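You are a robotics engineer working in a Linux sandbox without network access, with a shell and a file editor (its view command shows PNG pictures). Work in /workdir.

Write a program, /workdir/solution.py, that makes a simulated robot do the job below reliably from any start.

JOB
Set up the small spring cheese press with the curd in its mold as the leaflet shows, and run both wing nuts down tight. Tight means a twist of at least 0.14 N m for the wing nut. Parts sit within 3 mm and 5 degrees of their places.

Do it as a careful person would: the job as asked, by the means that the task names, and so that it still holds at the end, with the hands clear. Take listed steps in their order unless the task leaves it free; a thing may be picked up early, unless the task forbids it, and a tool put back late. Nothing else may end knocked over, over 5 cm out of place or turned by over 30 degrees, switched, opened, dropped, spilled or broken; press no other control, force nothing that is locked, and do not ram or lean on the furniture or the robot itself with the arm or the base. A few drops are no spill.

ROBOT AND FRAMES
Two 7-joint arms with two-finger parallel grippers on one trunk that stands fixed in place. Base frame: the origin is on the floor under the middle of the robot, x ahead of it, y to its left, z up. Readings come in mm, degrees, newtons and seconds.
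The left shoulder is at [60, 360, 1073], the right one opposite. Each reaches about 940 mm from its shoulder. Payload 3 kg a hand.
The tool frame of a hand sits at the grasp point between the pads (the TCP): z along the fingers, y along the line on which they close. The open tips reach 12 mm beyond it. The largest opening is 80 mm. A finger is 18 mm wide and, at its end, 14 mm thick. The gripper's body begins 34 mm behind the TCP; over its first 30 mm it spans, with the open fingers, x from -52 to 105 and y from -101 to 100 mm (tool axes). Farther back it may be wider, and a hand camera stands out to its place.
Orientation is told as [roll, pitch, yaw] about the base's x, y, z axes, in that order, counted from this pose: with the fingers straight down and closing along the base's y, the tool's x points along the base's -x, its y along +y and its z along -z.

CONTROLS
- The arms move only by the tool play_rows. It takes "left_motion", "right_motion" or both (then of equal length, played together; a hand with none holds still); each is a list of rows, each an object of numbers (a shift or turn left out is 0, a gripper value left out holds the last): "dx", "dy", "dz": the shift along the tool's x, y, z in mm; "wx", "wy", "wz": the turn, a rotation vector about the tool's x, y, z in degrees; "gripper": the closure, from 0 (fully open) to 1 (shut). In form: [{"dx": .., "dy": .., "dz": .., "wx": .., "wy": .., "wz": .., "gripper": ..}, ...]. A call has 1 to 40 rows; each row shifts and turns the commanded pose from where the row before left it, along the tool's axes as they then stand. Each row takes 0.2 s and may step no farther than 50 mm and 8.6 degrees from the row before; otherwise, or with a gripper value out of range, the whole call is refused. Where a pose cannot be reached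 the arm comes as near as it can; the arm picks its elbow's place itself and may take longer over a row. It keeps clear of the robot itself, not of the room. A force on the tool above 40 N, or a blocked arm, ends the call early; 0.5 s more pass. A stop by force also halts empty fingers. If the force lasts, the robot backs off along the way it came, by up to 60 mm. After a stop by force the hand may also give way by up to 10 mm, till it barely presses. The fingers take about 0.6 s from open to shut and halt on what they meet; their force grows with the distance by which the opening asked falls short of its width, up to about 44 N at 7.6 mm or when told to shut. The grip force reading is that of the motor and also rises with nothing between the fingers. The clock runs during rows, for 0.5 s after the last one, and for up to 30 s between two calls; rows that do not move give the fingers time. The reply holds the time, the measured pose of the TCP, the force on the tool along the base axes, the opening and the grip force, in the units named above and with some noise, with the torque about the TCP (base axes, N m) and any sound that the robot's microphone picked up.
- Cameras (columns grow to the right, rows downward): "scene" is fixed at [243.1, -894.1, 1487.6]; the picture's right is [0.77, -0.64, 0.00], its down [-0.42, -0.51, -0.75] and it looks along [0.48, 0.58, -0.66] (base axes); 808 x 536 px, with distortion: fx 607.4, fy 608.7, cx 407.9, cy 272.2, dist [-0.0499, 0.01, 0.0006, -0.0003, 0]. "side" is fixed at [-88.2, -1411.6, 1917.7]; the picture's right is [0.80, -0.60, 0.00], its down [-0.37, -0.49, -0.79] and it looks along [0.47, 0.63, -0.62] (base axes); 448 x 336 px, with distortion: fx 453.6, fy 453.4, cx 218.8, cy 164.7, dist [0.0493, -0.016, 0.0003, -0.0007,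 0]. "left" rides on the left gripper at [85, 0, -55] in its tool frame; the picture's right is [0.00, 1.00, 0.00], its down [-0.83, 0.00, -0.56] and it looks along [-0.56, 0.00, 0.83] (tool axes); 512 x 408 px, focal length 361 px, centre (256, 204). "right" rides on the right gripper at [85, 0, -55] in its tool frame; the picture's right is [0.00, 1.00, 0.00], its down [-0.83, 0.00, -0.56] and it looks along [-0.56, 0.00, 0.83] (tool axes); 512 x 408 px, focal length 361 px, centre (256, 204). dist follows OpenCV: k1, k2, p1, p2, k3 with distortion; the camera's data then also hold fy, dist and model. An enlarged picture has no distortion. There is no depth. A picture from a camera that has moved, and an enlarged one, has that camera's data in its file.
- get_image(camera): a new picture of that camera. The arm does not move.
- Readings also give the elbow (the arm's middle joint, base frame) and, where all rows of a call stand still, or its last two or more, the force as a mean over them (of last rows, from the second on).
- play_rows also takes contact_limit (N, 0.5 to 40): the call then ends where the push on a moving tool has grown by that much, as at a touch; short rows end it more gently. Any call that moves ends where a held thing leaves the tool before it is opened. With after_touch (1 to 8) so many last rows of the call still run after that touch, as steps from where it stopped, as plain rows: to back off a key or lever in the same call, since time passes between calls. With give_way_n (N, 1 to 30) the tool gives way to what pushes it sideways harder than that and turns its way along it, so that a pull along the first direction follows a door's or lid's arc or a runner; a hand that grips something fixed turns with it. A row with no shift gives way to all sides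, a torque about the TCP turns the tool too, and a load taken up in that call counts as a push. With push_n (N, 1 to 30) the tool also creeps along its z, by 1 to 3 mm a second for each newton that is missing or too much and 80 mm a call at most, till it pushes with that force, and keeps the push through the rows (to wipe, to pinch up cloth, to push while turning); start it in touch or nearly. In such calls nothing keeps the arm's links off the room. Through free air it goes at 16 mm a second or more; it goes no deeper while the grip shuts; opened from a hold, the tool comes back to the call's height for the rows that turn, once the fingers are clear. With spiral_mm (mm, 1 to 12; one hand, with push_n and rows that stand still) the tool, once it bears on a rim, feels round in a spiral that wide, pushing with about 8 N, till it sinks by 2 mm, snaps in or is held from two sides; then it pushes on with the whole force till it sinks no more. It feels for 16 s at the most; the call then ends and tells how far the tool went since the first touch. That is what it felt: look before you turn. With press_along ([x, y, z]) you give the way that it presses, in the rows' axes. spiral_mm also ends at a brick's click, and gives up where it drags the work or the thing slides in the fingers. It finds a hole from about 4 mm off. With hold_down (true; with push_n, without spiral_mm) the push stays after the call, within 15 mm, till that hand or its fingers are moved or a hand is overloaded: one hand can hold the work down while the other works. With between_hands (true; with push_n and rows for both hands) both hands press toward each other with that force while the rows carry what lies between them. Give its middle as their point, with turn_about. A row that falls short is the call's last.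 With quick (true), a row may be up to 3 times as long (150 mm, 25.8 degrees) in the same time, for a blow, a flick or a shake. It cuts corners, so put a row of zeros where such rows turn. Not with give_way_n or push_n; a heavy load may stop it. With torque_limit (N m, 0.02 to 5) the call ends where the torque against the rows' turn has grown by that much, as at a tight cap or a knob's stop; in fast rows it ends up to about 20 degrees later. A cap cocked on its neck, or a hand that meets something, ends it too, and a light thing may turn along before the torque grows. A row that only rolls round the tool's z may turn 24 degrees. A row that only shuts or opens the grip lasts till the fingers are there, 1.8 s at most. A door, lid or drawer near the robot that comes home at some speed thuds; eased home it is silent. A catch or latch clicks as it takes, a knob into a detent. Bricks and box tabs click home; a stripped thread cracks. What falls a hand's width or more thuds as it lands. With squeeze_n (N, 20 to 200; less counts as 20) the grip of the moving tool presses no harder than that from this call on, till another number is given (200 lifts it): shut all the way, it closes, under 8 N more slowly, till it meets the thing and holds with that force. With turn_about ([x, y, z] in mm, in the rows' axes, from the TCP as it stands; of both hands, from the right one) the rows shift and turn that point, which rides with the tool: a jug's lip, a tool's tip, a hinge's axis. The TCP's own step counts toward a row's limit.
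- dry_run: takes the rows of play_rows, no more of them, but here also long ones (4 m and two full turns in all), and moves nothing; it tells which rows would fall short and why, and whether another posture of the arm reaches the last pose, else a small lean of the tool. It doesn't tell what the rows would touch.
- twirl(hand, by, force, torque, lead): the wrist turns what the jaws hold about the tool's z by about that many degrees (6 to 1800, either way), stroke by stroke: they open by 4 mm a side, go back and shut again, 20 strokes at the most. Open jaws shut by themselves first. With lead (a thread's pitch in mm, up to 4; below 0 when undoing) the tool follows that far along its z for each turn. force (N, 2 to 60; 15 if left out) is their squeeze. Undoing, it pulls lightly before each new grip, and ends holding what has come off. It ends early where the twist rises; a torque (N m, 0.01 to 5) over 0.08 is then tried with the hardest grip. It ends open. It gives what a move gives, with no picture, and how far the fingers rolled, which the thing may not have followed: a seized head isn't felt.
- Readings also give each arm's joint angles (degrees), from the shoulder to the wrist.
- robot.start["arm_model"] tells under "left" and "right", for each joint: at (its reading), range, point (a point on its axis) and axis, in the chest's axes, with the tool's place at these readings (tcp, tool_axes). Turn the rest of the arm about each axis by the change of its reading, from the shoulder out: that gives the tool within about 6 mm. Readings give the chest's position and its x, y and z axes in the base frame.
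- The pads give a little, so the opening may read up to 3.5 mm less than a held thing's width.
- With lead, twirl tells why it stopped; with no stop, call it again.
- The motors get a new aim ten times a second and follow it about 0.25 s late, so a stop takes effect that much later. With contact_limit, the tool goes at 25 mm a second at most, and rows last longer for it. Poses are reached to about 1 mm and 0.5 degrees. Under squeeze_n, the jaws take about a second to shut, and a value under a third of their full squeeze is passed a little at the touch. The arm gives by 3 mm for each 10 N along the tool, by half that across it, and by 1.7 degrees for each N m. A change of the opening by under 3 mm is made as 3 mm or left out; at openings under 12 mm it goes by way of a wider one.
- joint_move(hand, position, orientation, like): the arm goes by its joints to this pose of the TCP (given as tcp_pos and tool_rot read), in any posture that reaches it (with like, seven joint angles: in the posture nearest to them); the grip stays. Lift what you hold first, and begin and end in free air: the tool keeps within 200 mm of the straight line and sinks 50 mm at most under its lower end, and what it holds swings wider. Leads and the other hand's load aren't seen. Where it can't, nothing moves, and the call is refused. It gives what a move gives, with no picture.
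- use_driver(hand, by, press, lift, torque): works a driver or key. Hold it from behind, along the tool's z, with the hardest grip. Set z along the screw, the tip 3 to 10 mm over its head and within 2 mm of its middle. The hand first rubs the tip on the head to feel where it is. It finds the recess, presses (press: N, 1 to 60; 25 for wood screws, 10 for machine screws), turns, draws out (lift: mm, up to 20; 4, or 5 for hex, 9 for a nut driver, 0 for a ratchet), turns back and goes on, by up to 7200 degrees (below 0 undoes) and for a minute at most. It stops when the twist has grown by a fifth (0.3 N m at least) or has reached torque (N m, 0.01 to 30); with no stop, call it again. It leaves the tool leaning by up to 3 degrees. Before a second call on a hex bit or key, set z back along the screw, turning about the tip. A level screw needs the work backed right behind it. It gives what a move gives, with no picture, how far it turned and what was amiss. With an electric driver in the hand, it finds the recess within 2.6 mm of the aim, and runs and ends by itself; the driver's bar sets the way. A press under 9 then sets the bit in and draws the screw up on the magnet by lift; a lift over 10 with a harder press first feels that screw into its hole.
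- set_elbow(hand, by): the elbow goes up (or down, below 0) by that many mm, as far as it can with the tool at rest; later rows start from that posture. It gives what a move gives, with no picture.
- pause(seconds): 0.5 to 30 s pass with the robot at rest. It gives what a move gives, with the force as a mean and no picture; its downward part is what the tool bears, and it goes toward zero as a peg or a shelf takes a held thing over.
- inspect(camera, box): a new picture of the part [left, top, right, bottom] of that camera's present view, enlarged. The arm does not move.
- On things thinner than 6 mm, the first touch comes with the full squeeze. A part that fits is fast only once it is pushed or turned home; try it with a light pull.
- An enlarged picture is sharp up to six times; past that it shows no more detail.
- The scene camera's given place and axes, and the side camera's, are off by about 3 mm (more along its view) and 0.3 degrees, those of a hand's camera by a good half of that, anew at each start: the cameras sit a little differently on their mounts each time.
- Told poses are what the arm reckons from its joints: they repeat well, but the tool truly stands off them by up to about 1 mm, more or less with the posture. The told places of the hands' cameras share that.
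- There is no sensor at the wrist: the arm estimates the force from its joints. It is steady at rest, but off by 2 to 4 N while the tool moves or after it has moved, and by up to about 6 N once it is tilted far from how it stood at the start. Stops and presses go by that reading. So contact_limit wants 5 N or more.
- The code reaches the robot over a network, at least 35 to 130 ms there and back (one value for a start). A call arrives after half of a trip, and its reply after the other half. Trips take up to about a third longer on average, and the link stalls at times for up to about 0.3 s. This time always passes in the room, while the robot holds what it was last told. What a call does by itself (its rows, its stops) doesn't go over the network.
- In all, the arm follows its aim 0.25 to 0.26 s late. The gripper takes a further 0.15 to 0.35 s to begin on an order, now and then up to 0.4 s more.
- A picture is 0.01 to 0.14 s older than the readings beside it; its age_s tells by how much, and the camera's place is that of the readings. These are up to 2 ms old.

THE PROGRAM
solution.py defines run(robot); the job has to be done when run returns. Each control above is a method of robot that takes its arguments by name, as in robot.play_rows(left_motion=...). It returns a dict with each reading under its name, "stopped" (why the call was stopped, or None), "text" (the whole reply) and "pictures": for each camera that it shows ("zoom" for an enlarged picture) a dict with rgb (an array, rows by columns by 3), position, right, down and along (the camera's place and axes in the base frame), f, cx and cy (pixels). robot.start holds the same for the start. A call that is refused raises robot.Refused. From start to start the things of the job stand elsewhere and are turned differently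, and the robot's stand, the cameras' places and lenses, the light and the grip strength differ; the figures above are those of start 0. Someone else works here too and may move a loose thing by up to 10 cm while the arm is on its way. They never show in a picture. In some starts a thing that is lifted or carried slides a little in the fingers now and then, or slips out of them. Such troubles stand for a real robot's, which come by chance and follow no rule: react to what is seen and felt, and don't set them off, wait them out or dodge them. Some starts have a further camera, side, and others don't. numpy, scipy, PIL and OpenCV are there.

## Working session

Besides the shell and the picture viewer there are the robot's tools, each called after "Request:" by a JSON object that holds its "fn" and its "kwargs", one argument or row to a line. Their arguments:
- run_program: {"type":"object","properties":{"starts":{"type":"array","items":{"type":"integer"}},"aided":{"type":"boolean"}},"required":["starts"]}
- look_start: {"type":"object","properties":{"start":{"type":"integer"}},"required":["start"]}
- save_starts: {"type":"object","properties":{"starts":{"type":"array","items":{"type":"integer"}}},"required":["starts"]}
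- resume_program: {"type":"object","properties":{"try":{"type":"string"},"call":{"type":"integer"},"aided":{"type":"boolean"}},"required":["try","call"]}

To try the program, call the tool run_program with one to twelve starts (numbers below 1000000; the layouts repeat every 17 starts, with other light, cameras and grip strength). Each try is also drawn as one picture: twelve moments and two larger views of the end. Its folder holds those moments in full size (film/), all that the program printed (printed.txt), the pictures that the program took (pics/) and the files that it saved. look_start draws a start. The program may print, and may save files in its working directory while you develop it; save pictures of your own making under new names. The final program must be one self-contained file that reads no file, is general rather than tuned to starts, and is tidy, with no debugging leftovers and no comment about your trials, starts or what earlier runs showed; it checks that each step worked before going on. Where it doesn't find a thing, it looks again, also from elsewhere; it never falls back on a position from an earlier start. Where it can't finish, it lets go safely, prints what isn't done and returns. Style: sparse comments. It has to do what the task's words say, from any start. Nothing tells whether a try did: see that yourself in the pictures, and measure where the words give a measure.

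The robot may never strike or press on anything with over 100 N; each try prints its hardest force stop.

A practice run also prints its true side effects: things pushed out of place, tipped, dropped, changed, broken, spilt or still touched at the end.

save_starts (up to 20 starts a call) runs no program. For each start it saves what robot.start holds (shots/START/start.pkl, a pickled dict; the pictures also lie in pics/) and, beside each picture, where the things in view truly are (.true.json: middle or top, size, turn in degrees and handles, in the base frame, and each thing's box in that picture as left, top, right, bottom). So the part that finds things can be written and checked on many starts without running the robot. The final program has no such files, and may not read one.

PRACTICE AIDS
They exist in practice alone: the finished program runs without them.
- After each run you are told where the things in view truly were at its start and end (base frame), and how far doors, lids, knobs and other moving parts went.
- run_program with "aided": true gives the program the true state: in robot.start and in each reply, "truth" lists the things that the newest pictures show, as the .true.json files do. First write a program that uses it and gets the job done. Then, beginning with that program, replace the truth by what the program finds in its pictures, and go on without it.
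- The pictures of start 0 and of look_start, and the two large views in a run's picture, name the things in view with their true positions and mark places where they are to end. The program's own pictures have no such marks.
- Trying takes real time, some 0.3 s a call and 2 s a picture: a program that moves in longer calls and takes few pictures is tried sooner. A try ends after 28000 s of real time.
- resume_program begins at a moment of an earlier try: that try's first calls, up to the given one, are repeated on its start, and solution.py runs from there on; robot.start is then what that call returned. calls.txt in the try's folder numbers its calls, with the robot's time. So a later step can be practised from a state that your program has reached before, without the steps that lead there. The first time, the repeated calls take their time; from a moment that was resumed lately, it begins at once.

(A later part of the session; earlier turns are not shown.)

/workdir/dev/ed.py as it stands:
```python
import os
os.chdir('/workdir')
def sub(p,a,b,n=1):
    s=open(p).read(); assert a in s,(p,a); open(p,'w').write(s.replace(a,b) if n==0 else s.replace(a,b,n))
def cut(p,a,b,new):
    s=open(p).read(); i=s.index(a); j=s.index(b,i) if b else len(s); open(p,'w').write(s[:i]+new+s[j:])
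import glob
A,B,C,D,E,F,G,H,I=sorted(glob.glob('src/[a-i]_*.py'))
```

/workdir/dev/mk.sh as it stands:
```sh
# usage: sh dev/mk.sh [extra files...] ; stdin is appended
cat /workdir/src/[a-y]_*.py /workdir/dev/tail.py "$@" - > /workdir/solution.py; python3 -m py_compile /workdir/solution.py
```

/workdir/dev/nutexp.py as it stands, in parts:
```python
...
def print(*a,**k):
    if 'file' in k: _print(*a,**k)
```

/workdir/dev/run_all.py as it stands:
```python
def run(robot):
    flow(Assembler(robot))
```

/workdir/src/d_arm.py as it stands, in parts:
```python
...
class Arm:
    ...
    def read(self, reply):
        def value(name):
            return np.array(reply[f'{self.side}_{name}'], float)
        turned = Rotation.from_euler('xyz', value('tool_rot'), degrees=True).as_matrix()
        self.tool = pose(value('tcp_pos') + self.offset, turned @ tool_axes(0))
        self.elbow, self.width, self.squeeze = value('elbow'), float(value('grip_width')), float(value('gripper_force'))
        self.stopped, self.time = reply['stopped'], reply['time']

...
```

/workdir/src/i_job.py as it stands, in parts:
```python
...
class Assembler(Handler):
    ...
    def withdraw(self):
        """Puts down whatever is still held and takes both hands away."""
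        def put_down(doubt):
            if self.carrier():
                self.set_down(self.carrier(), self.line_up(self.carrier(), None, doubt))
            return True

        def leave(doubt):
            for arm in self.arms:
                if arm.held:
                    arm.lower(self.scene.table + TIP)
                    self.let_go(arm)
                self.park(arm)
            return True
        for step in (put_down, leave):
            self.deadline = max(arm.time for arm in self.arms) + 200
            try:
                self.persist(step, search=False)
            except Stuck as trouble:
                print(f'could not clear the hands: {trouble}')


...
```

```bash
cd /workdir; grep -v "elbow raised" runs/040_start58/log.txt | sed "s/ q \[.*//" | cut -c1-170 | head -40
```

```text
    0 == centre
  521   OFF #1 [-2.45 -1.4   0.  ] 0.45
  527   guide #2 mold 0.50 [694.4 -96.6 766.3] y-4 l0.2 moved [-0.19  0.23  0.19] 
  531     grip 72.5 r [695.3 -96.8 871.8] y161 s0.4 err [ 0.6 -0.3  0.3] F [-0.2, -0.3, 2.1] M 0.04 w 72.2 0.1
  537     lowered True 0.2 over the level F [-1.3  0.5  3.5]
  538     grip 0.0 r [694.7 -96.4 817.7] y161 s0.3 err [ 0.6 -0.2  0.2] F [-1.3, 0.5, 3.4] M 0.06 w 58.9 27.4
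  541     grip 67.9 r [696.8 -95.2 817.9] y161 s0.3 err [ 0.3 -0.4  0.4] F [-1.3, 0.9, 3.0] M 0.06 w 67.9 0.0
  550   OFF #3 [0.18 0.99 0.  ] 0.48
  551 CHECKPOINT centre time 551.4 real 435
  551 == pusher
  551   plan pusher n16 right grasp 3.0 [ 925.  -417.7  770.6] y165 s31.9 open 61 -> stage 2.1 [ 822.8 -238.9  771.1] y-90 s24.0 fall 0.0 lean 8 2.3s
  551   plan pusher n16 right grasp 3.0 [ 925.  -417.7  770.6] y165 s31.9 open 61 -> stage 2.1 [ 822.8 -238.9  771.1] y-90 s24.0 fall 0.0 lean 8 2.2s
  563   recognise #4 pusher 0.54 [ 926.1 -418.6  745.8] y-0 l0.1 mid [ 926.1 -418.6  760.8] moved [-0.3 -0.5 -2.2]
  563   plan pusher n14 right grasp 1.9 [ 924.6 -418.2  768.4] y165 s31.9 open 61 -> stage 2.1 [ 822.8 -238.9  771.1] y-90 s24.0 fall 0.0 lean 8 2.1s
  568   confirm moved [-0.03 -0.03  0.26]
  569     grip 61.0 r [ 925.2 -419.   820.8] y165 s31.8 err [ 0.6 -0.7 -0.1] F [-0.9, -0.7, 2.6] M 0.07 w 60.8 0.0
  573     lowered True -0.9 over the level F [-0.9 -1.8  2.1]
  575     grip 0.0 r [ 925.4 -418.9  767.9] y165 s31.8 err [ 0.8 -0.6 -0.8] F [-1.0, -1.7, 2.3] M 0.32 w 45.2 27.8
  576   feel #6 pusher 0.66 shift [ 0.06 -0.17  0.04] turn [-0. -0. -0.] w 45.2 28.1
  576   plan pusher n1 right grasp 0.0 [ 925.4 -418.6  793. ] y165 s31.7 open 0 -> stage 2.1 [ 823.  -238.2  770.1] y-90 s24.0 fall 0.0 lean 8 1.1s
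  576   plan pusher n1 right grasp 0.0 [ 925.4 -418.6  793. ] y165 s31.7 open 0 -> stage 2.1 [ 823.  -238.2  770.1] y-90 s24.0 fall 0.0 lean 8 1.2s
  594   feel #7 pusher 0.62 shift [-0.1  -0.07  0.06] turn [0.2 0.1 0.1] w 44.9 27.5
  598     lowered True 0.4 over the level F [-0.6  0.   4.1]
  600     grip 53.9 r [ 823.4 -238.3  769.7] y-90 s24.2 err [ 0.9 -1.  -0.2] F [-1.0, -0.4, 1.1] M -0.13 w 53.8 0.0
  605   recognise #8 pusher 0.53 [ 822.3 -235.4  747.3] y105 l0.3 mid [ 822.4 -235.5  762.3] moved [-0.6  3.1 -1.5]
  605   plan pusher n40 right grasp 0.8 [ 822.2 -235.4  770.3] y-30 s3.8 open 61 -> final 0.0 [696.9 -95.  843.7] y-19 s4.0 fall 0.0 lean 0 0.0s
  614   guide #9 follower 0.60 [696.8 -94.9 808.6] y101 l0.1 moved [-0.28  0.15 -0.08] 
  614   plan pusher n40 right grasp 0.6 [ 822.2 -235.5  770.3] y-15 s3.8 open 61 -> final 0.1 [696.6 -94.9 843.6] y-19 s4.0 fall 0.0 lean 0 0.0s
  621   recognise #10 pusher 0.56 [ 823.  -235.3  746.3] y-0 l0.2 mid [ 823.1 -235.3  761.3] moved [ 0.7  0.2 -1. ]
  621   plan pusher n40 right grasp 0.5 [ 822.9 -235.2  769.3] y-30 s3.8 open 61 -> final 0.0 [696.6 -94.9 843.6] y-19 s4.0 fall 0.0 lean 0 0.0s
  625   confirm moved [-0.16  0.02  0.26]
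  626     grip 61.0 r [ 823.7 -236.2  821.7] y-30 s3.8 err [ 0.7 -1.1  0.3] F [-0.9, -0.5, 3.4] M 0.1 w 60.8 0.1
  633     lowered True -0.6 over the level F [-2.3 -0.7  2.2]
  634     grip 0.0 r [ 822.7 -235.   769. ] y-30 s4.2 err [ 0.8 -0.9 -0.1] F [-2.4, -0.7, 2.2] M -0.01 w 45.2 28.0
  636   feel #12 pusher 0.75 shift [ 0.29  0.05 -0.21] turn [-0.1 -0.   0. ] w 45.2 28.5
  636   plan pusher n1 right grasp 0.0 [ 822.6 -235.3  794.1] y-30 s4.1 open 0 -> final 0.1 [696.7 -95.  842.9] y-19 s4.3 fall 0.0 lean 0 0.0s
  636   plan pusher n1 right grasp 0.0 [ 822.6 -235.3  794.1] y-30 s4.1 open 0 -> final 0.1 [696.7 -95.  842.9] y-19 s4.3 fall 0.0 lean 0 0.0s
  643   feel #13 pusher 0.71 shift [-0.02 -0.03 -0.04] turn [-0.1 -0.1  0. ] w 45.2 27.7
  648     lowered True 0.2 over the level F [-1.3 -1.9  1.9]
  650     lowered True 0.1 over the level F [-0.3 -1.8  2.7]
```

```bash
cd /workdir; cat > /tmp/e.py <<'X'
exec(open('/workdir/dev/ed.py').read())
sub(I,'''    except Stuck as trouble:
        print(f'stopped, because {trouble}; not done: ' + ', '.join(name for name, _ in steps))''','''    except Exception as trouble:
        print(f'stopped ({trouble}); not done: ' + ', '.join(name for name, _ in steps))''')
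sub(I,'''            except Stuck as trouble:
                print(f'could not clear''','''            except Exception as trouble:
                print(f'could not clear''')
X
python3 /tmp/e.py; sh dev/mk.sh < dev/run_all.py
```

```text
(no output)
```

Request:
{"fn": "run_program", "kwargs": {
  "starts": [68,69,70,71,72,73]
}}

```text
start 68: the program ran to its end; ended at 1986 s after 1219 calls; force stops 0; side effects: none; picture: runs/041_start68/film.png
truly, at the start (base frame, mm): spring press base middle [811.0, -206.0, 825.0], turned -97.0 degrees; whey dish middle [860.0, 162.0, 768.0], turned 178.0 degrees; cheese mold middle [747.0, 55.0, 787.0], turned 94.0 degrees; drained curd middle [839.0, -385.0, 778.0], turned -90.0 degrees; maple follower middle [926.0, -537.0, 761.0], turned 36.0 degrees; walnut pusher middle [839.0, -550.0, 772.0], turned -90.0 degrees; oak crossbar middle [755.0, -465.0, 774.0], turned -90.0 degrees; spring cup middle [643.0, 163.0, 762.0], turned -107.0 degrees; press spring middle [718.0, 171.0, 771.0], turned -9.0 degrees; wide washer middle [675.0, 74.0, 766.0], turned -91.0 degrees; spring cup middle [644.0, -376.0, 762.0], turned 163.0 degrees; press spring middle [627.0, -553.0, 759.0], turned -134.0 degrees; wide washer middle [685.0, -495.0, 766.0], turned -90.0 degrees; wing nut middle [701.0, -33.0, 755.0], turned -156.0 degrees; wing nut middle [654.0, -639.0, 753.0], turned 124.0 degrees; cheese mold board middle [751.0, 103.0, 758.0], turned -91.0 degrees
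truly, at the end (base frame, mm): spring press base middle [709.0, -180.0, 825.0], turned -50.0 degrees; whey dish middle [709.0, -181.0, 772.0], turned 99.0 degrees; cheese mold middle [709.0, -180.0, 795.0], turned 75.0 degrees; drained curd middle [708.0, -180.0, 786.0], turned -78.0 degrees; maple follower middle [710.0, -180.0, 823.0], turned 11.0 degrees; walnut pusher middle [711.0, -180.0, 834.0], turned 108.0 degrees; oak crossbar middle [709.0, -181.0, 856.0], turned -49.0 degrees; spring cup middle [660.0, -123.0, 868.0], turned -118.0 degrees; press spring middle [660.0, -122.0, 880.0], turned -14.0 degrees; wide washer middle [660.0, -123.0, 895.0], turned -96.0 degrees; spring cup middle [757.0, -237.0, 868.0], turned 152.0 degrees; press spring middle [757.0, -238.0, 880.0], turned -139.0 degrees; wide washer middle [757.0, -237.0, 895.0], turned -89.0 degrees; wing nut middle [660.0, -123.0, 908.0], turned -148.0 degrees; wing nut middle [757.0, -237.0, 908.0], turned 105.0 degrees
trying again: stopped in row 12 (right hand): the held thing left the tool; the commanded pose is now the measured one
trying again: no hand can take the follower where it lies
real 2887 sim 1986 cpu 325 rss 405

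start 69: the program ran to its end; ended at 886 s after 635 calls; force stops 0; side effects: none; picture: runs/041_start69/film.png
truly, at the start (base frame, mm): spring press base middle [797.0, -119.0, 825.0], turned -3.0 degrees; whey dish middle [869.0, 241.0, 768.0], turned 70.0 degrees; cheese mold middle [759.0, 94.0, 787.0], turned -62.0 degrees; drained curd middle [839.0, -335.0, 778.0], turned -90.0 degrees; maple follower middle [917.0, -390.0, 761.0], turned 162.0 degrees; walnut pusher middle [915.0, -484.0, 760.0], turned 170.0 degrees; oak crossbar middle [755.0, -415.0, 774.0], turned -90.0 degrees; spring cup middle [623.0, 125.0, 750.0], turned 60.0 degrees; press spring middle [633.0, 224.0, 759.0], turned -15.0 degrees; wide washer middle [685.0, 105.0, 766.0], turned -90.0 degrees; spring cup middle [670.0, -310.0, 762.0], turned -170.0 degrees; press spring middle [653.0, -388.0, 771.0], turned -98.0 degrees; wide washer middle [685.0, -445.0, 766.0], turned -90.0 degrees; wing nut middle [751.0, 10.0, 765.0], turned -4.0 degrees; wing nut middle [629.0, -553.0, 753.0], turned -95.0 degrees; cheese mold board middle [760.0, 135.0, 758.0], turned -90.0 degrees
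truly, at the end (base frame, mm): spring press base middle [673.0, -107.0, 825.0], turned -5.0 degrees; whey dish middle [773.0, 208.0, 768.0], turned -9.0 degrees; cheese mold middle [759.0, 94.0, 787.0], turned -62.0 degrees; drained curd middle [839.0, -335.0, 778.0], turned -90.0 degrees; maple follower middle [917.0, -390.0, 761.0], turned 162.0 degrees; walnut pusher middle [915.0, -484.0, 760.0], turned 170.0 degrees; oak crossbar middle [755.0, -415.0, 774.0], turned -90.0 degrees; spring cup middle [623.0, 125.0, 750.0], turned 60.0 degrees; press spring middle [633.0, 224.0, 759.0], turned -15.0 degrees; wide washer middle [685.0, 105.0, 766.0], turned -90.0 degrees; spring cup middle [682.0, -356.0, 762.0], turned -170.0 degrees; press spring middle [653.0, -388.0, 771.0], turned -97.0 degrees; wide washer middle [685.0, -445.0, 766.0], turned -90.0 degrees; wing nut middle [654.0, -227.0, 755.0], turned -105.0 degrees; wing nut middle [629.0, -553.0, 753.0], turned -95.0 degrees
trying again: the dish does not go in
trying again: the dish does not go in
trying again: the dish does not go in
trying again: the dish does not go in
trying again: the dish does not go in
trying again: the dish does not go in
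trying again: the dish does not go in
                                                             ~~~~~~~~~^^^
  File "solution.py", line 1945, in install
    self.persist(step)
    ~~~~~~~~~~~~^^^^^^
  File "solution.py", line 1896, in persist
    raise Stuck(trouble or 'there is no headway')
<run_path>.Stuck: the dish does not go in

real 1198 sim 886 cpu 150 rss 371

start 70: the program ran to its end; ended at 1675 s after 1063 calls; force stops 0; side effects: none; picture: runs/041_start70/film.png
truly, at the start (base frame, mm): spring press base middle [864.0, -122.0, 825.0], turned -3.0 degrees; whey dish middle [841.0, 180.0, 768.0], turned 98.0 degrees; cheese mold middle [791.0, 50.0, 787.0], turned -72.0 degrees; drained curd middle [839.0, -385.0, 778.0], turned -90.0 degrees; maple follower middle [839.0, -470.0, 773.0], turned -90.0 degrees; walnut pusher middle [931.0, -421.0, 760.0], turned -154.0 degrees; oak crossbar middle [755.0, -465.0, 774.0], turned -90.0 degrees; spring cup middle [688.0, 175.0, 762.0], turned -85.0 degrees; press spring middle [629.0, 197.0, 759.0], turned -108.0 degrees; wide washer middle [699.0, 74.0, 766.0], turned -92.0 degrees; spring cup middle [707.0, -397.0, 762.0], turned 105.0 degrees; press spring middle [626.0, -416.0, 759.0], turned 121.0 degrees; wide washer middle [685.0, -495.0, 766.0], turned -90.0 degrees; wing nut middle [666.0, -78.0, 753.0], turned 86.0 degrees; wing nut middle [702.0, -624.0, 753.0], turned 65.0 degrees; cheese mold board middle [775.0, 101.0, 758.0], turned -92.0 degrees
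truly, at the end (base frame, mm): spring press base middle [685.0, -194.0, 825.0], turned 3.0 degrees; whey dish middle [685.0, -194.0, 772.0], turned 41.0 degrees; cheese mold middle [686.0, -194.0, 795.0], turned -82.0 degrees; drained curd middle [685.0, -193.0, 786.0], turned -122.0 degrees; maple follower middle [686.0, -194.0, 823.0], turned -95.0 degrees; walnut pusher middle [685.0, -193.0, 834.0], turned -30.0 degrees; oak crossbar middle [684.0, -194.0, 856.0], turned -177.0 degrees; spring cup middle [759.0, -189.0, 868.0], turned -91.0 degrees; press spring middle [760.0, -188.0, 880.0], turned -123.0 degrees; wide washer middle [759.0, -189.0, 895.0], turned -104.0 degrees; spring cup middle [610.0, -198.0, 868.0], turned 94.0 degrees; press spring middle [609.0, -199.0, 880.0], turned 102.0 degrees; wide washer middle [610.0, -198.0, 895.0], turned -101.0 degrees; wing nut middle [759.0, -189.0, 908.0], turned 113.0 degrees; wing nut middle [610.0, -198.0, 908.0], turned 113.0 degrees
trying again: stopped in row 20 (right hand): the held thing left the tool; the commanded pose is now the measured one
real 2580 sim 1675 cpu 231 rss 373

start 71: the program ran to its end; ended at 1780 s after 1157 calls; force stops 0; side effects: none; picture: runs/041_start71/film.png
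truly, at the start (base frame, mm): spring press base middle [814.0, -200.0, 825.0], turned -87.0 degrees; whey dish middle [846.0, 130.0, 768.0], turned -143.0 degrees; cheese mold middle [800.0, 15.0, 787.0], turned -90.0 degrees; drained curd middle [839.0, -385.0, 778.0], turned -90.0 degrees; maple follower middle [827.0, -531.0, 773.0], turned -79.0 degrees; walnut pusher middle [923.0, -520.0, 760.0], turned 13.0 degrees; oak crossbar middle [755.0, -465.0, 774.0], turned -90.0 degrees; spring cup middle [706.0, 234.0, 757.0], turned 179.0 degrees; press spring middle [741.0, 70.0, 771.0], turned -29.0 degrees; wide washer middle [685.0, 55.0, 766.0], turned -90.0 degrees; spring cup middle [685.0, -375.0, 762.0], turned -90.0 degrees; press spring middle [655.0, -419.0, 771.0], turned -118.0 degrees; wide washer middle [685.0, -495.0, 766.0], turned -90.0 degrees; wing nut middle [694.0, -78.0, 753.0], turned -146.0 degrees; wing nut middle [673.0, -625.0, 753.0], turned -67.0 degrees; curd board middle [760.0, -465.0, 758.0], turned -90.0 degrees
truly, at the end (base frame, mm): spring press base middle [703.0, -188.0, 825.0], turned -65.0 degrees; whey dish middle [703.0, -189.0, 772.0], turned 150.0 degrees; cheese mold middle [702.0, -189.0, 795.0], turned -141.0 degrees; drained curd middle [701.0, -188.0, 786.0], turned -96.0 degrees; maple follower middle [703.0, -189.0, 823.0], turned -99.0 degrees; walnut pusher middle [702.0, -188.0, 834.0], turned -87.0 degrees; oak crossbar middle [703.0, -188.0, 856.0], turned 115.0 degrees; spring cup middle [671.0, -120.0, 868.0], turned -29.0 degrees; press spring middle [670.0, -120.0, 880.0], turned -41.0 degrees; wide washer middle [671.0, -119.0, 895.0], turned -110.0 degrees; spring cup middle [734.0, -256.0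, 868.0], turned -111.0 degrees; press spring middle [734.0, -256.0, 880.0], turned -135.0 degrees; wide washer middle [734.0, -255.0, 895.0], turned 159.0 degrees; wing nut middle [671.0, -120.0, 908.0], turned 121.0 degrees; wing nut middle [735.0, -255.0, 908.0], turned 91.0 degrees
trying again: stopped in row 1 (right hand): the held thing left the tool; the commanded pose is now the measured one
trying again: stopped in row 4 (right hand): the held thing left the tool; the commanded pose is now the measured one
trying again: stopped in row 9 (right hand): the held thing left the tool; the commanded pose is now the measured one
trying again: the fingers met something on the way to the bar
real 2800 sim 1780 cpu 256 rss 395

start 72: the program ran to its end; ended at 1406 s after 1036 calls; force stops 0; side effects: none; picture: runs/041_start72/film.png
truly, at the start (base frame, mm): spring press base middle [779.0, -197.0, 825.0], turned -165.0 degrees; whey dish middle [806.0, 185.0, 768.0], turned 77.0 degrees; cheese mold middle [755.0, 43.0, 787.0], turned 47.0 degrees; drained curd middle [843.0, -393.0, 778.0], turned -89.0 degrees; maple follower middle [845.0, -528.0, 773.0], turned 59.0 degrees; walnut pusher middle [934.0, -460.0, 760.0], turned 67.0 degrees; oak crossbar middle [760.0, -474.0, 774.0], turned -89.0 degrees; spring cup middle [686.0, 194.0, 762.0], turned 159.0 degrees; press spring middle [634.0, 62.0, 753.0], turned -87.0 degrees; wide washer middle [687.0, 55.0, 766.0], turned -90.0 degrees; spring cup middle [793.0, -616.0, 757.0], turned -5.0 degrees; press spring middle [691.0, -414.0, 771.0], turned -89.0 degrees; wide washer middle [690.0, -505.0, 766.0], turned -89.0 degrees; wing nut middle [640.0, -17.0, 754.0],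 turned -150.0 degrees; wing nut middle [646.0, -546.0, 765.0], turned -61.0 degrees; cheese mold board middle [762.0, 86.0, 758.0], turned -90.0 degrees
truly, at the end (base frame, mm): spring press base middle [701.0, -163.0, 825.0], turned 171.0 degrees; whey dish middle [701.0, -162.0, 772.0], turned 25.0 degrees; cheese mold middle [701.0, -162.0, 795.0], turned 53.0 degrees; drained curd middle [700.0, -162.0, 786.0], turned -69.0 degrees; maple follower middle [701.0, -162.0, 823.0], turned 65.0 degrees; walnut pusher middle [702.0, -162.0, 834.0], turned -150.0 degrees; oak crossbar middle [702.0, -162.0, 856.0], turned -9.0 degrees; spring cup middle [628.0, -151.0, 868.0], turned 165.0 degrees; press spring middle [627.0, -152.0, 880.0], turned -136.0 degrees; wide washer middle [628.0, -151.0, 895.0], turned -68.0 degrees; spring cup middle [776.0, -174.0, 868.0], turned 63.0 degrees; press spring middle [775.0, -174.0, 880.0], turned -76.0 degrees; wide washer middle [775.0, -175.0, 895.0], turned -67.0 degrees; wing nut middle [627.0, -151.0, 910.0], turned 152.0 degrees; wing nut middle [776.0, -174.0, 914.0], turned 45.0 degrees; cheese mold board middle [762.0, 86.0, 758.0], turned -90.0 degrees
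trying again: the arm finds no way there
trying again: the arm finds no way there
trying again: the arm finds no way there
trying again: the arm finds no way there
trying again: the arm finds no way there
trying again: the arm finds no way there
trying again: the arm finds no way there
trying again: the arm finds no way there
                                                          ~~~~~~~~~^^^
  File "solution.py", line 2072, in tighten
    self.persist(step)
    ~~~~~~~~~~~~^^^^^^
  File "solution.py", line 1896, in persist
    raise Stuck(trouble or 'there is no headway')
<run_path>.Stuck: the arm finds no way there

trying again: the arm finds no way there
trying again: the arm finds no way there
trying again: the arm finds no way there
trying again: the arm finds no way there
trying again: the arm finds no way there
trying again: the arm finds no way there
trying again: the arm finds no way there
trying again: the arm finds no way there
could not clear the hands: the arm finds no way there
real 1921 sim 1406 cpu 236 rss 388

start 73: the program ran to its end; ended at 1624 s after 1031 calls; force stops 0; side effects: none; picture: runs/041_start73/film.png
truly, at the start (base frame, mm): spring press base middle [816.0, -192.0, 825.0], turned 5.0 degrees; whey dish middle [820.0, 188.0, 768.0], turned -120.0 degrees; cheese mold middle [800.0, 15.0, 787.0], turned -90.0 degrees; drained curd middle [839.0, -385.0, 778.0], turned -90.0 degrees; maple follower middle [860.0, -523.0, 773.0], turned -103.0 degrees; walnut pusher middle [931.0, -485.0, 760.0], turned 78.0 degrees; oak crossbar middle [755.0, -465.0, 774.0], turned -90.0 degrees; spring cup middle [638.0, 76.0, 756.0], turned 127.0 degrees; press spring middle [662.0, 138.0, 771.0], turned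 -28.0 degrees; wide washer middle [685.0, 55.0, 766.0], turned -90.0 degrees; spring cup middle [685.0, -375.0, 762.0], turned -90.0 degrees; press spring middle [670.0, -624.0, 759.0], turned 41.0 degrees; wide washer middle [685.0, -495.0, 766.0], turned -90.0 degrees; wing nut middle [723.0, -14.0, 765.0], turned -21.0 degrees; wing nut middle [749.0, -610.0, 753.0], turned -41.0 degrees; curd board middle [760.0, -465.0, 758.0], turned -90.0 degrees
truly, at the end (base frame, mm): spring press base middle [699.0, -175.0, 825.0], turned -25.0 degrees; whey dish middle [700.0, -175.0, 772.0], turned 172.0 degrees; cheese mold middle [699.0, -175.0, 795.0], turned -115.0 degrees; drained curd middle [700.0, -176.0, 786.0], turned -83.0 degrees; maple follower middle [699.0, -175.0, 823.0], turned -128.0 degrees; walnut pusher middle [699.0, -176.0, 834.0], turned -155.0 degrees; oak crossbar middle [699.0, -175.0, 856.0], turned 155.0 degrees; spring cup middle [631.0, -144.0, 868.0], turned 118.0 degrees; press spring middle [631.0, -143.0, 880.0], turned -45.0 degrees; wide washer middle [631.0, -144.0, 895.0], turned -64.0 degrees; spring cup middle [767.0, -206.0, 868.0], turned -99.0 degrees; press spring middle [766.0, -206.0, 880.0], turned 15.0 degrees; wide washer middle [767.0, -206.0, 895.0], turned -122.0 degrees; wing nut middle [631.0, -143.0, 908.0], turned -80.0 degrees; wing nut middle [767.0, -207.0, 908.0], turned 100.0 degrees
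real 2494 sim 1624 cpu 251 rss 388
```

```bash
cd /workdir; grep -v "elbow raised" runs/041_start69/log.txt | sed "s/ q \[.*//" | cut -c1-180 | sed -n '/== base/,$p' | grep -v "plan \|confirm" | head -110
```

```text
  120 == base
  120   haul from cost 20.5 ('[ 796.9 -118.2  740.8] y-3 l0.0', '[682.5 -99.5 740.8] y-8 l0.0', '0.1') 0.4s
  133   recognise #5 nut 0.65 [754.5  16.3 760.2] y-3 l90.3 mid [753.9   6.  760.2] moved [ 3.2 -0.7  3.3]
  140     grip 52.5 l [753.4   4.5 813.5] y-93 s2.1 err [-0.3  0.5 -0.1] F [1.8, -0.2, -1.8] M -0.07 w 52.0 0.1
  144     lowered False 2.1 over the level F [ 0.4 -0.5  2.4]
  147     grip 0.0 l [753.4   5.3 768.5] y-93 s2.1 err [ 0.1 -0.   0.2] F [0.5, -0.7, -0.9] M -0.04 w 36.7 21.6
  148     grip 0.0 l [753.5   5.3 768.5] y-93 s2.1 err [ 0.2 -0.   0.2] F [0.5, -0.6, -1.0] M -0.03 w 36.7 21.6
  149   feel #7 nut 0.23 shift [-2.06  0.09 -0.75] turn [  0.3 -17.8  -2.1] w 36.7 21.7
  157   feel #8 nut 0.23 shift [-2.14 -0.02  7.86] turn [ -1.  -17.5   1.8] w 36.7 22.2
  171   feel #9 nut 0.15 shift [-0.12 -0.09  0.18] turn [-0.   0.2  0.2] w 36.7 21.6
  176     lowered True 0.2 over the level F [ 1.6 -3.3 -0.4]
  177     grip 45.7 l [ 644.8 -222.9  763.4] y-15 s32.2 err [-0.2 -0.4 -0.3] F [0.6, -2.9, -0.7] M 0.13 w 45.6 0.2
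  184   recognise #10 nut 0.54 [ 651.2 -224.7  757.2] y81 l124.6 mid [ 659.5 -226.   751.4] moved [ 5.8 -0.7 -2.5]
  184   haul from cost 20.5 ('[ 796.9 -118.2  740.8] y-3 l0.0', '[682.5 -99.5 740.8] y-8 l0.0', '0.1') 0.3s
  201   recognise #11 nut 0.64 [ 646.2 -225.   758.4] y82 l125.2 mid [ 654.5 -226.2  752.4] moved [-5.  -0.3  1. ]
  210     grip 52.5 r [ 654.8 -226.7  810.4] y-8 s25.1 err [-0.1 -0.1 -0.2] F [-1.1, 0.7, 0.2] M 0.03 w 52.0 0.1
  217     STOP r [ 654.1 -226.5  760.2] y-8 s25.3 err [-0.2 -0.2  2.8] F [-1.4, 0.9, -0.1] M -0.06 w 52.0 0.1
  217     lowered False 2.6 over the level F [-1.4  0.9 -0.1]
  218     grip 0.0 r [ 654.1 -226.6  760.2] y-8 s25.3 err [-0.2 -0.3  0.2] F [-1.4, 0.8, 0.0] M -0.07 w 38.0 22.0
  219     grip 0.0 r [ 654.1 -226.6  760.2] y-8 s25.3 err [-0.2 -0.3  0.2] F [-1.4, 0.9, 0.0] M -0.08 w 38.0 22.1
  220   feel #13 nut 0.81 shift [ 0.35  0.03 -0.3 ] turn [ 0.1 -0.   0.3] w 38.0 22.0
  227   feel #14 nut 0.72 shift [ 0.06  0.01 -0.12] turn [ 0.4 -0.2 -0.1] w 38.0 22.5
  232     STOP r [ 652.4 -222.9  759.6] y-45 s7.8 err [ 0.8 -0.3  4.7] F [1.2, -0.6, 1.0] M 0.09 w 38.0 22.0
  232     lowered False 4.4 over the level F [ 1.2 -0.6  1. ]
  233     grip 47.0 r [ 652.4 -222.9  759.6] y-45 s7.8 err [ 0.8 -0.3  0.3] F [1.2, -0.6, 1.0] M 0.08 w 47.1 0.1
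  241   recognise #15 nut 0.62 [ 645.7 -220.1  753.5] y45 l90.5 mid [ 653.  -227.4  753.5] moved [-2.3 -1.9 -0.4]
  241   haul from cost 20.5 ('[ 796.9 -118.2  740.8] y-3 l0.0', '[ 672.9 -106.   740.8] y-5 l0.0', '0.0') 0.3s
  251   recognise #16 nut 0.62 [ 645.7 -220.2  753.8] y45 l90.9 mid [ 653.  -227.5  753.6] moved [-0.  -0.   0.2]
  257     grip 52.5 r [ 656.2 -230.3  807.3] y-45 s27.2 err [ 0.8 -0.2  0.2] F [-1.2, 0.8, -1.1] M -0.01 w 53.0 0.1
  262     STOP r [ 655.7 -230.4  760.1] y-45 s26.7 err [ 0.5 -0.8  3.1] F [-1.0, 0.7, 1.0] M 0.2 w 52.9 0.1
  262     lowered False 2.9 over the level F [-1.   0.7  1. ]
  264     grip 0.0 r [ 655.7 -230.3  760.1] y-45 s26.7 err [ 0.5 -0.7  0.2] F [-1.1, 0.9, 0.7] M 0.19 w 36.7 22.0
  265     grip 0.0 r [ 655.7 -230.3  760.1] y-45 s26.7 err [ 0.5 -0.7  0.2] F [-1.0, 0.9, 0.7] M 0.19 w 36.7 22.3
  266   feel #18 nut 0.72 shift [0.3  0.07 0.1 ] turn [-0.2 -0.3 -0.3] w 36.7 22.1
  282   feel #19 nut 0.68 shift [ 0.07 -0.11 -0.01] turn [ 2.4 -0.   2. ] w 36.7 21.9
  285     STOP r [ 657.9 -226.5  765. ] y168 s32.0 err [ 0.6 -0.5  3.5] F [0.4, 0.1, 2.1] M 0.01 w 23.7 3.9
  285     lowered False 4.0 over the level F [0.4 0.1 2.1]
  286     grip 32.7 r [ 657.  -226.3  765.1] y168 s32.1 err [-0.3 -0.3 -0.3] F [-0.6, -0.7, 0.4] M -0.03 w 32.8 0.0
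  294   recognise #20 nut 0.32 [ 651.2 -225.   758. ] y153 l179.5 mid [ 651.1 -225.   747.7] moved [ -3.6   0.8 -10.5]
  294   haul from cost 20.5 ('[ 796.9 -118.2  740.8] y-3 l0.0', '[ 672.9 -106.   740.8] y-5 l0.0', '0.0') 0.3s
  310   recognise #21 nut 0.59 [ 649.8 -225.1  744.5] y150 l0.2 mid [ 649.8 -225.1  754.8] moved [-1.3 -0.1  7.1]
  324   recognise #22 nut 0.58 [ 650.2 -224.   745.5] y150 l1.0 mid [ 650.1 -224.1  755.8] moved [0.3 0.9 1. ]
  330     grip 52.5 r [ 650.  -224.3  810.9] y59 s2.8 err [-0.3 -0.2 -0.2] F [1.9, -0.3, 0.1] M 0.0 w 52.0 0.1
  337     lowered True 0.2 over the level F [ 1.6  0.9 -1.3]
  339     grip 0.0 r [ 650.6 -223.3  761.1] y60 s3.2 err [-0.5  1.  -0.6] F [1.3, 0.8, -1.1] M 0.06 w 37.7 21.1
  339     grip 0.0 r [ 650.6 -223.3  761.2] y60 s3.2 err [-0.5  1.  -0.5] F [1.3, 0.9, -1.2] M 0.06 w 37.7 22.2
  341   feel #24 nut 0.78 shift [-0.06  0.09 -0.11] turn [ 0.2 -0.1  0. ] w 37.7 21.6
  348   feel #25 nut 0.72 shift [-0.24 -0.02  0.15] turn [-0.4  0.5 -0.2] w 37.7 22.1
  354     STOP r [ 654.5 -226.4  760.9] y-15 s3.5 err [-0.9  0.   3.4] F [0.1, 0.9, 1.4] M -0.03 w 37.7 21.9
  354     lowered False 4.1 over the level F [0.1 0.9 1.4]
  355     grip 46.7 r [ 654.5 -226.3  760.9] y-15 s3.5 err [-0.9  0.1 -0.8] F [0.0, 0.9, 1.6] M -0.03 w 46.7 0.0
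  362   recognise #26 nut 0.50 [ 653.7 -226.   745.7] y75 l1.1 mid [ 653.6 -225.8  756. ] moved [-0.   0.3  0.4]
  362   haul from cost 20.5 ('[ 796.9 -118.2  740.8] y-3 l0.0', '[ 672.9 -106.   740.8] y-5 l0.0', '0.0') 0.4s
  370   recognise #27 base 0.63 [ 800.3 -119.7  740.8] y-3 l0.0 mid [ 800.3 -119.7  820. ] moved [ 3.3 -1.5  0. ]
  375     grip 22.0 r [ 724.9 -116.8  944.5] y-18 s7.8 err [-0.  -0.9  0.2] F [2.7, 0.9, 1.3] M 0.06 w 22.4 0.1
  381     lowered True -0.4 over the level F [1.1 0.2 0.8]
  382     grip 0.0 r [ 724.2 -115.6  889.8] y-18 s7.8 err [-0.4 -0.7 -0.2] F [0.4, -0.7, 1.0] M 0.1 w 7.4 21.6
  389     grip 16.3 r [ 600.4 -100.2  889.9] y-20 s7.7 err [-0.3 -0.5 -0.1] F [1.5, -1.2, 0.2] M 0.13 w 16.2 0.0
  396   recognise #28 base 0.63 [ 674.8 -107.5  740.8] y-5 l0.0 mid [ 674.8 -107.5  820. ] moved [-1.6 -0.5 -1.5]
  396   haul from cost 0.1 False 0.0s
  398 CHECKPOINT base time 398.4 real 514
  398 == dish
  410   guide #29 rod 0.62 [602.9 -97.  901.4] y-5 l0.1 moved [2.85 3.73 1.16] 
  414   guide #30 rod 0.60 [ 753.1 -110.7  900.3] y-5 l0.1 moved [3.62 3.66 0.06] 
  419   recognise #31 dish 0.60 [868.8 245.1 753.1] y0 l0.3 mid [868.9 245.1 764.1] moved [-1.6  5.4 -5.9]
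  424     grip 16.0 l [827.8 269.  820.3] y60 s3.8 err [-0.1  0.8 -0. ] F [0.0, 2.5, 0.5] M -0.06 w 16.0 0.0
  430     lowered True 1.4 over the level F [0.8 0.1 3.3]
  431     grip 0.0 l [828.9 268.5 779.9] y61 s3.4 err [0.5 1.1 2. ] F [2.5, -0.2, 3.3] M -0.01 w 3.2 22.0
  432   feel #33 dish 0.35 shift [ 0.59  0.35 -2.97] turn [ 3.7  2.6 -0.4] w 3.2 22.2
  440   feel #34 dish 0.35 shift [0.59 0.22 0.63] turn [-0.2  0.8  0. ] w 3.2 21.6
  446     STOP l [683.8 -59.  788.8] y-5 s7.6 err [0.5 0.3 4.2] F [1.0, 0.1, -0.4] M -0.09 w 3.2 21.9
  446     lowered False 4.8 over the level F [ 1.   0.1 -0.4]
  446 TROUBLE the dish does not go in
  447   feel #35 dish 0.40 shift [ 2.55  0.24 -2.24] turn [-0.9  1.4  0.2] w 3.2 21.8
  458   guide #36 rod 0.65 [603.6 -97.8 902.2] y-5 l0.1 moved [ 0.25 -0.77  1.29] HELD
  466   guide #37 rod 0.65 [ 752.4 -111.   902.2] y-5 l0.2 moved [-0.34 -0.34  1.36] HELD
  473   feel #38 dish 0.32 shift [ 2.38  0.1  -0.99] turn [-0.2 -0.2  0. ] w 3.2 21.7
  478     STOP l [688.6 -59.7 788.8] y-5 s8.6 err [ 1.6 -0.3  6.5] F [-0.8, 0.9, 0.3] M -0.03 w 3.2 22.1
  478     lowered False 6.9 over the level F [-0.8  0.9  0.3]
  478 TROUBLE the dish does not go in
  480   feel #39 dish 0.34 shift [ 1.78  0.22 -1.49] turn [-0.3  1.4  0.1] w 3.2 22.0
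  491   feel #40 dish 0.36 shift [ 2.13  0.15 -0.99] turn [-0.4  0.   0.1] w 3.2 21.9
  496     STOP l [773.4 246.9 779.4] y45 s8.2 err [ 0.8  0.6 10.2] F [-0.2, 1.9, 1.8] M -0.01 w 3.0 22.0
  496     lowered False 11.5 over the level F [-0.2  1.9  1.8]
  498     grip 12.0 l [772.8 245.8 780.3] y45 s8.2 err [ 0.2 -0.5 -0.5] F [0.4, 1.5, 3.2] M -0.11 w 12.2 0.0
  505   recognise #41 dish 0.61 [808.2 218.1 755.5] y-16 l0.2 mid [808.2 218.1 766.5] moved [10.1 11.1 -4.7]
  510   guide #42 rod 0.65 [602.7 -97.  901.8] y-5 l0.0 moved [-0.61  0.71 -0.38] 
  514   guide #43 rod 0.68 [ 751.4 -110.2  902. ] y-5 l0.2 moved [-1.26  0.91 -0.16] 
  520   recognise #44 dish 0.64 [810.6 217.3 753.5] y60 l0.3 mid [810.6 217.3 764.5] moved [ 2.4 -0.8 -2. ]
  524     grip 16.0 l [809.5 264.7 819.7] y0 s3.9 err [-0.7  0.3 -1.1] F [0.7, 0.3, -0.6] M 0.01 w 16.6 0.1
  529     lowered True 1.8 over the level F [0.2 0.5 4.4]
  530     grip 0.0 l [810.8 263.4 779.7] y-0 s4.0 err [0.  0.4 0.6] F [1.3, -0.1, 5.4] M 0.03 w 3.9 22.3
  531   feel #46 dish 0.30 shift [ 1.94  0.1  -0.99] turn [ 0.5  1.7 -0. ] w 3.9 22.1
  539   feel #47 dish 0.33 shift [ 4.9   0.04 -2.39] turn [ 1.8  5.4 -0.3] w 3.9 22.4
  549   feel #48 dish 0.31 shift [ 1.77  0.05 -1.05] turn [ 0.3  0.9 -0. ] w 3.9 22.2
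  554     STOP l [837.5 221.8 780. ] y-45 s8.8 err [0.7 0.6 4.9] F [-0.8, 1.0, 0.8] M -0.12 w 3.9 22.1
  554     lowered False 6.8 over the level F [-0.8  1.   0.8]
  556     grip 12.9 l [836.9 222.6 780.5] y-45 s8.7 err [ 0.1  1.4 -1.3] F [-0.9, 1.6, 2.3] M -0.13 w 12.9 0.1
  562   recognise #49 dish 0.65 [808.5 186.3 755.2] y15 l0.1 mid [808.5 186.3 766.2] moved [ 9.2 -7.7 -1.4]
  572   guide #50 rod 0.65 [ 595.4 -102.1  901.3] y-5 l0.1 moved [-6.91 -5.12 -0.59] 
  576   guide #51 rod 0.61 [ 744.9 -115.3  901.6] y-5 l0.3 moved [-6.88 -5.12 -0.28] 
  581   recognise #52 dish 0.73 [802.8 183.4 754. ] y15 l0.2 mid [802.8 183.5 765. ] moved [-5.8 -2.8 -1.1]
  585     grip 16.0 l [790.5 229.3 821.5] y-165 s4.1 err [0.7 0.5 0.2] F [-1.8, 2.6, 0.4] M -0.15 w 15.6 0.1
  590     lowered False 2.4 over the level F [0.  2.4 2.1]
  591     grip 0.0 l [790.1 228.2 780. ] y-165 s4.3 err [1.3 0.  3.1] F [2.7, 0.8, 2.1] M -0.02 w 4.2 22.1
  593   feel #54 dish 0.58 shift [ 0.64  0.2  -3.37] turn [-0.1  0.  -0. ] w 4.2 22.5
  600   feel #55 dish 0.60 shift [-0.17  0.14  0.22] turn [ 0.2 -0.2  0. ] w 4.2 22.6
  606     STOP l [675.5 -61.8 784.4] y175 s4.0 err [1.8 0.5 2.4] F [2.4, 0.9, -0.6] M -0.06 w 4.2 21.8
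  606     lowered False 3.1 over the level F [ 2.4  0.9 -0.6]
  606 TROUBLE the dish does not go in
```

```bash
cd /workdir; sed -n '/== tight0/,$p' runs/041_start72/log.txt | cut -c1-420 | head -24
```

```text
 1236 == tight0
 1239   seatfit #118 nut 0.36 [ 630.4 -151.2  903.9] y63 l0.8
 1239   seated True nut [0.   0.   1.21] lean 0.8
 1250     grip 56.0 r [ 630.2 -151.7  958.1] y153 s0.4 err [-0.1 -0.6  2.2] F [0.1, -1.2, 0.0] M -0.33 w 55.7 0.1 q [17, 17, 3, 112, -1, 50, -132] 
 1256     lowered True 0.0 over the level F [ 0.4 -0.8  0.3]
 1326     STOP r [ 628.1 -151.2  916.4] y-118 s1.0 err [-2.4  0.1 -2.5] F [1.2, -3.4, -0.1] M -0.15 w 57.7 0.0 q [63, 29, -46, 113, 29, 49, 118] ['fingers rolled: 1170.0', 'strokes: 7']
 1328     no reach right ['[ 585.6 -202.9  945.1] y-90 s34.2']
 1328     no reach right ['[ 450. -450. 1080.] y0 s0.0', '[ 585.6 -202.9  945.1] y-90 s34.2']
 1328     no reach right ['[ 585.6 -202.9  945.1] y-90 s34.2']
 1330     elbow raised from [68, 28, -52, 112, 29, 53, 118] to [68, 28, -52, 112, 29, 53, 118]
 1330   seated True nut [0.   0.   1.21] lean 0.8
 1330 TROUBLE the arm finds no way there
 1333     no reach right ['[ 585.6 -202.9  945.1] y-90 s34.2']
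 1333     no reach right ['[ 450. -450. 1080.] y0 s0.0', '[ 585.6 -202.9  945.1] y-90 s34.2']
 1333     no reach right ['[ 585.6 -202.9  945.1] y-90 s34.2']
 1334     elbow raised from [68, 28, -52, 112, 29, 53, 118] to [68, 28, -52, 112, 29, 53, 118]
 1334   seated True nut [0.   0.   1.21] lean 0.8
 1334 TROUBLE the arm finds no way there
 1338     no reach right ['[ 585.6 -202.9  945.1] y-90 s34.2']
 1338     no reach right ['[ 450. -450. 1080.] y0 s0.0', '[ 585.6 -202.9  945.1] y-90 s34.2']
 1338     no reach right ['[ 585.6 -202.9  945.1] y-90 s34.2']
 1339     elbow raised from [68, 28, -52, 112, 29, 53, 118] to [68, 28, -52, 112, 29, 53, 118]
 1339   seated True nut [0.   0.   1.21] lean 0.8
 1339 TROUBLE the arm finds no way there
```

```bash
cd /workdir; head -30 runs/041_start69/log.txt | grep -v elbow | cut -c1-170; echo; grep -h calibrated runs/0[34]*/log.txt | awk '{$1="";print}' | cut -c1-70 | sort -t']' -k2 | head -70
```

```text
    0 == look
   22 calibrated left [ 0.37  1.34 -3.93] 0.56 offset [ 0.37  0.42 -0.66]
   49 calibrated right [-3.78 -1.12  2.13] 0.82 offset [-0.21  0.49  0.32]
   86   recognise #1 nut 0.55 [ 639.5 -552.6  754.1] y-96 l90.1 mid [ 629.2 -551.6  754.1] moved [-0.5 -0.4  0.5]
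   96   recognise #2 nut 0.33 [751.4  17.  756.9] y-4 l90.1 mid [750.7   6.7 756.9] moved [ 0.8 -3.6  2.3]
  107   recognise #3 spring 0.48 [ 652.4 -386.3  756.9] y0 l0.5 mid [ 652.4 -386.4  770.9] moved [-0.8  0.1  1.7]
  118   recognise #4 spring 0.42 [636.4 226.8 740.3] y0 l0.6 mid [636.5 226.7 754.3] moved [5.9 0.7 1.8]
  118 table 740.8 real 187
  118   have curd board [ 760. -413.  760.] l0 y-90
  118   have mold board [760. 137. 747.] l0 y-90
  118   have base [ 797. -118.  820.] l0 y-3
  118   have bar [ 755. -413.  779.] l1 y-90
  118   have dish [870. 240. 770.] l11 y179
  118   have mold [757.  96. 786.] l1 y0
  118   have curd [ 838. -334.  779.] l2 y-0
  118   have follower [ 916. -388.  764.] l1 y60
  118   have pusher [ 914. -482.  764.] l1 y0
  118   have cup [ 670. -308.  765.] l0 y-0
  118   have cup [620. 127. 749.] l4 y-0
  118   have washer [ 685. -444.  770.] l10 y57
  118   have washer [683. 107. 765.] l1 y-0
  118   have nut [ 629. -552.  754.] l90 y-96
  118   have nut [751.   7. 757.] l90 y-4
  118   have spring [ 652. -386.  771.] l1 y0
  118   have spring [637. 227. 754.] l1 y0
  120 CHECKPOINT look time 119.8 real 188
  120 == base
  120   haul from cost 20.5 ('[ 796.9 -118.2  740.8] y-3 l0.0', '[682.5 -99.5 740.8] y-8 l0.0', '0.1') 0.4s
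  120   plan nut n11 left grasp 2.2 [750.6   4.6 761.4] y-94 s6.1 open 52 -> stage 1.5 [688.2  38.6 759.9] y-180 s4.0 fall 0.0 lean 88 3.3s

 calibrated left [ 0.37 1.34 -3.93] 0.56 offset [ 0.37 0.42 -0.66]
 calibrated left [-0.25 0.04 -1.56] 0.68 offset [ 0.29 -0.26 -0.75]
 calibrated right [-2.25 -0.31 1.76] 0.71 offset [ 0.14 -0.59 0.46]
 calibrated right [-1.96 0.34 -0.31] 0.72 offset [-0.01 0.45 0.35]
 calibrated right [-2.94 1.02 -0.66] 0.73 offset [ 0.26 -1.15 0.38]
 calibrated left [ 0.21 -0.78 -0.9 ] 0.73 offset [ 0.31 -0.24 -0.62]
 calibrated left [-1.78 0.57 0.31] 0.74 offset [-0.26 -0.37 -0.48]
 calibrated right [-0.76 -0.17 1.15] 0.75 offset [ 0.03 -0.81 0.46]
 calibrated left [ 1.37 0.25 -4.26] 0.75 offset [ 0.3 0.42 -0.52]
 calibrated right [ 1.77 0.49 -2.23] 0.75 offset [0.15 0.43 0.4 ]
 calibrated right [ 1.76 0.49 -2.22] 0.75 offset [0.27 0.23 0.32]
 calibrated right [ 2.1 0.49 -2.44] 0.75 offset [0.32 0.36 0.45]
 calibrated left [-2.06 -0.86 2.1 ] 0.76 offset [ 0.06 -0.42 -0.63]
 calibrated left [ 1.92 1.55 -0.23] 0.76 offset [ 0.41 0.16 -0.39]
 calibrated left [-0.42 -0.66 -4.35] 0.76 offset [-0.18 -0.58 -0.8 ]
 calibrated right [-1.29 -0.95 -0.4 ] 0.76 offset [-0.2 -0.58 0.34]
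 calibrated right [-1.29 -0.94 -0.41] 0.76 offset [-0.25 -0.53 0.32]
 calibrated left [ 0.9 1.08 -0.18] 0.76 offset [-0.41 0.04 -0.57]
 calibrated left [ 0.86 1.07 -0.15] 0.76 offset [-0.44 0.07 -0.69]
 calibrated left [ 0.89 1.08 -0.17] 0.76 offset [-0.47 0.04 -0.57]
 calibrated right [ 1.05 -0.96 -1.45] 0.77 offset [ 0.26 -0.49 0.22]
 calibrated right [ 0.41 -0.09 -3.29] 0.77 offset [ 0.58 -0.28 0.22]
 calibrated right [-1.34 -0.94 -0.37] 0.77 offset [-0.25 -0.64 0.53]
 calibrated left [-2.28 0.65 1.13] 0.78 offset [ 0.12 0.1 -0.46]
 calibrated left [-2.28 0.65 1.13] 0.78 offset [ 0.15 0.08 -0.43]
 calibrated left [-1.85 0.68 0.84] 0.78 offset [ 0.29 -0.04 -0.5 ]
 calibrated left [ 1.83 0.28 -2.34] 0.78 offset [ 0.37 0.25 -0.7 ]
 calibrated right [ 0.94 0.84 -0.82] 0.78 offset [ 0.39 -0.79 0.41]
 calibrated left [-0.25 1.14 -0.23] 0.78 offset [-0.08 -0.17 -0.5 ]
 calibrated right [-1.09 -1.98 1.57] 0.78 offset [-0.28 -0.02 0.33]
 calibrated right [-1.05 -1.96 1.54] 0.78 offset [-0.28 -0.02 0.36]
 calibrated right [-1.07 -1.98 1.56] 0.78 offset [-0.4 -0.02 0.46]
 calibrated left [-0.52 -1.18 3.02] 0.79 offset [ 0.29 -0.27 -0.53]
 calibrated right [-1.56 1.19 -0.73] 0.79 offset [ 0.58 -0.13 0.59]
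 calibrated left [-0.56 0.19 0.91] 0.79 offset [ 0.59 0.06 -0.82]
 calibrated left [-2.41 1.82 2.27] 0.79 offset [-0.16 0.23 -0.43]
 calibrated left [-2.41 1.82 2.27] 0.79 offset [-0.19 0.29 -0.44]
 calibrated left [-1. -1.46 1.77] 0.79 offset [-0.22 -0.22 -0.62]
 calibrated left [ 2.67 -0.63 -1.61] 0.79 offset [-0.32 -0.3 -0.7 ]
 calibrated left [-2.42 1.82 2.27] 0.79 offset [-0.39 0.07 -0.55]
 calibrated right [ 0.12 -1.11 -3.57] 0.79 offset [-0.41 -0.56 0.42]
 calibrated right [ 0.52 -1.11 -3.86] 0.79 offset [-0.54 -0.6 0.38]
 calibrated right [ 0.5 -1.11 -3.83] 0.79 offset [-0.58 -0.5 0.47]
 calibrated right [ 0.17 0.65 -4.12] 0.80 offset [ 0.27 -0.39 0.42]
 calibrated right [-3.22 0.13 0.95] 0.80 offset [-0.17 0.51 0.45]
 calibrated left [-0.58 -0.08 -3.36] 0.80 offset [-0.37 -0.29 -0.75]
 calibrated right [-1.15 -0.83 0.91] 0.81 offset [-0.02 -0.85 0.43]
 calibrated left [ 1.62 0.08 -1.17] 0.81 offset [-0.14 -0.38 -0.54]
 calibrated right [-1.73 1.07 3.8 ] 0.81 offset [0. 0.19 0.3 ]
 calibrated right [ 0.59 1.46 -0.51] 0.81 offset [0.34 0.14 0.49]
 calibrated right [ 0.61 1.46 -0.52] 0.81 offset [0.36 0.34 0.49]
 calibrated right [ 0.57 1.46 -0.5 ] 0.81 offset [0.39 0.16 0.45]
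 calibrated right [ 0.57 1.46 -0.5 ] 0.81 offset [0.39 0.26 0.49]
 calibrated right [-1.22 -0.76 0.45] 0.82 offset [ 0.33 -0.33 0.52]
 calibrated right [-1.32 0.65 -0.11] 0.82 offset [ 0.46 -0.16 0.19]
 calibrated right [-3.78 -1.12 2.13] 0.82 offset [-0.21 0.49 0.32]
 calibrated right [-1.98 1.28 0.49] 0.82 offset [-0.34 -0.42 0.46]
 calibrated right [-2.07 1.28 0.55] 0.82 offset [-0.42 -0.27 0.45]
 calibrated right [-1.97 1.28 0.48] 0.82 offset [-0.43 -0.32 0.3 ]
 calibrated right [-0.11 0.6 -1.27] 0.82 offset [0.43 0.23 0.5 ]
 calibrated left [ 2.66 -2.16 -1.49] 0.83 offset [ 0.24 0.46 -0.55]
 calibrated left [ 0.36 0.96 -0.74] 0.83 offset [ 0.34 -0.24 -0.49]
 calibrated left [ 1.89 0.91 -2.63] 0.83 offset [-0.16 0.25 -0.55]
 calibrated left [-0.21 0.18 -1.44] 0.83 offset [-0.27 -0.38 -0.49]
 calibrated right [-0.8 0.6 -0.07] 0.83 offset [-0.34 0.47 0.34]
 calibrated right [-2.33 1.21 0.6 ] 0.83 offset [0.4 0.3 0.45]
 calibrated right [ 1.47 -1.19 1.24] 0.83 offset [0.51 0.05 0.48]
 calibrated left [-2.54 1.14 0.99] 0.84 offset [ 0.24 0.49 -0.69]
 calibrated left [ 0.59 0.28 -0.26] 0.84 offset [ 0.34 -0.16 -0.51]
 calibrated left [ 0.59 0.28 -0.26] 0.84 offset [ 0.38 -0.12 -0.42]
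```

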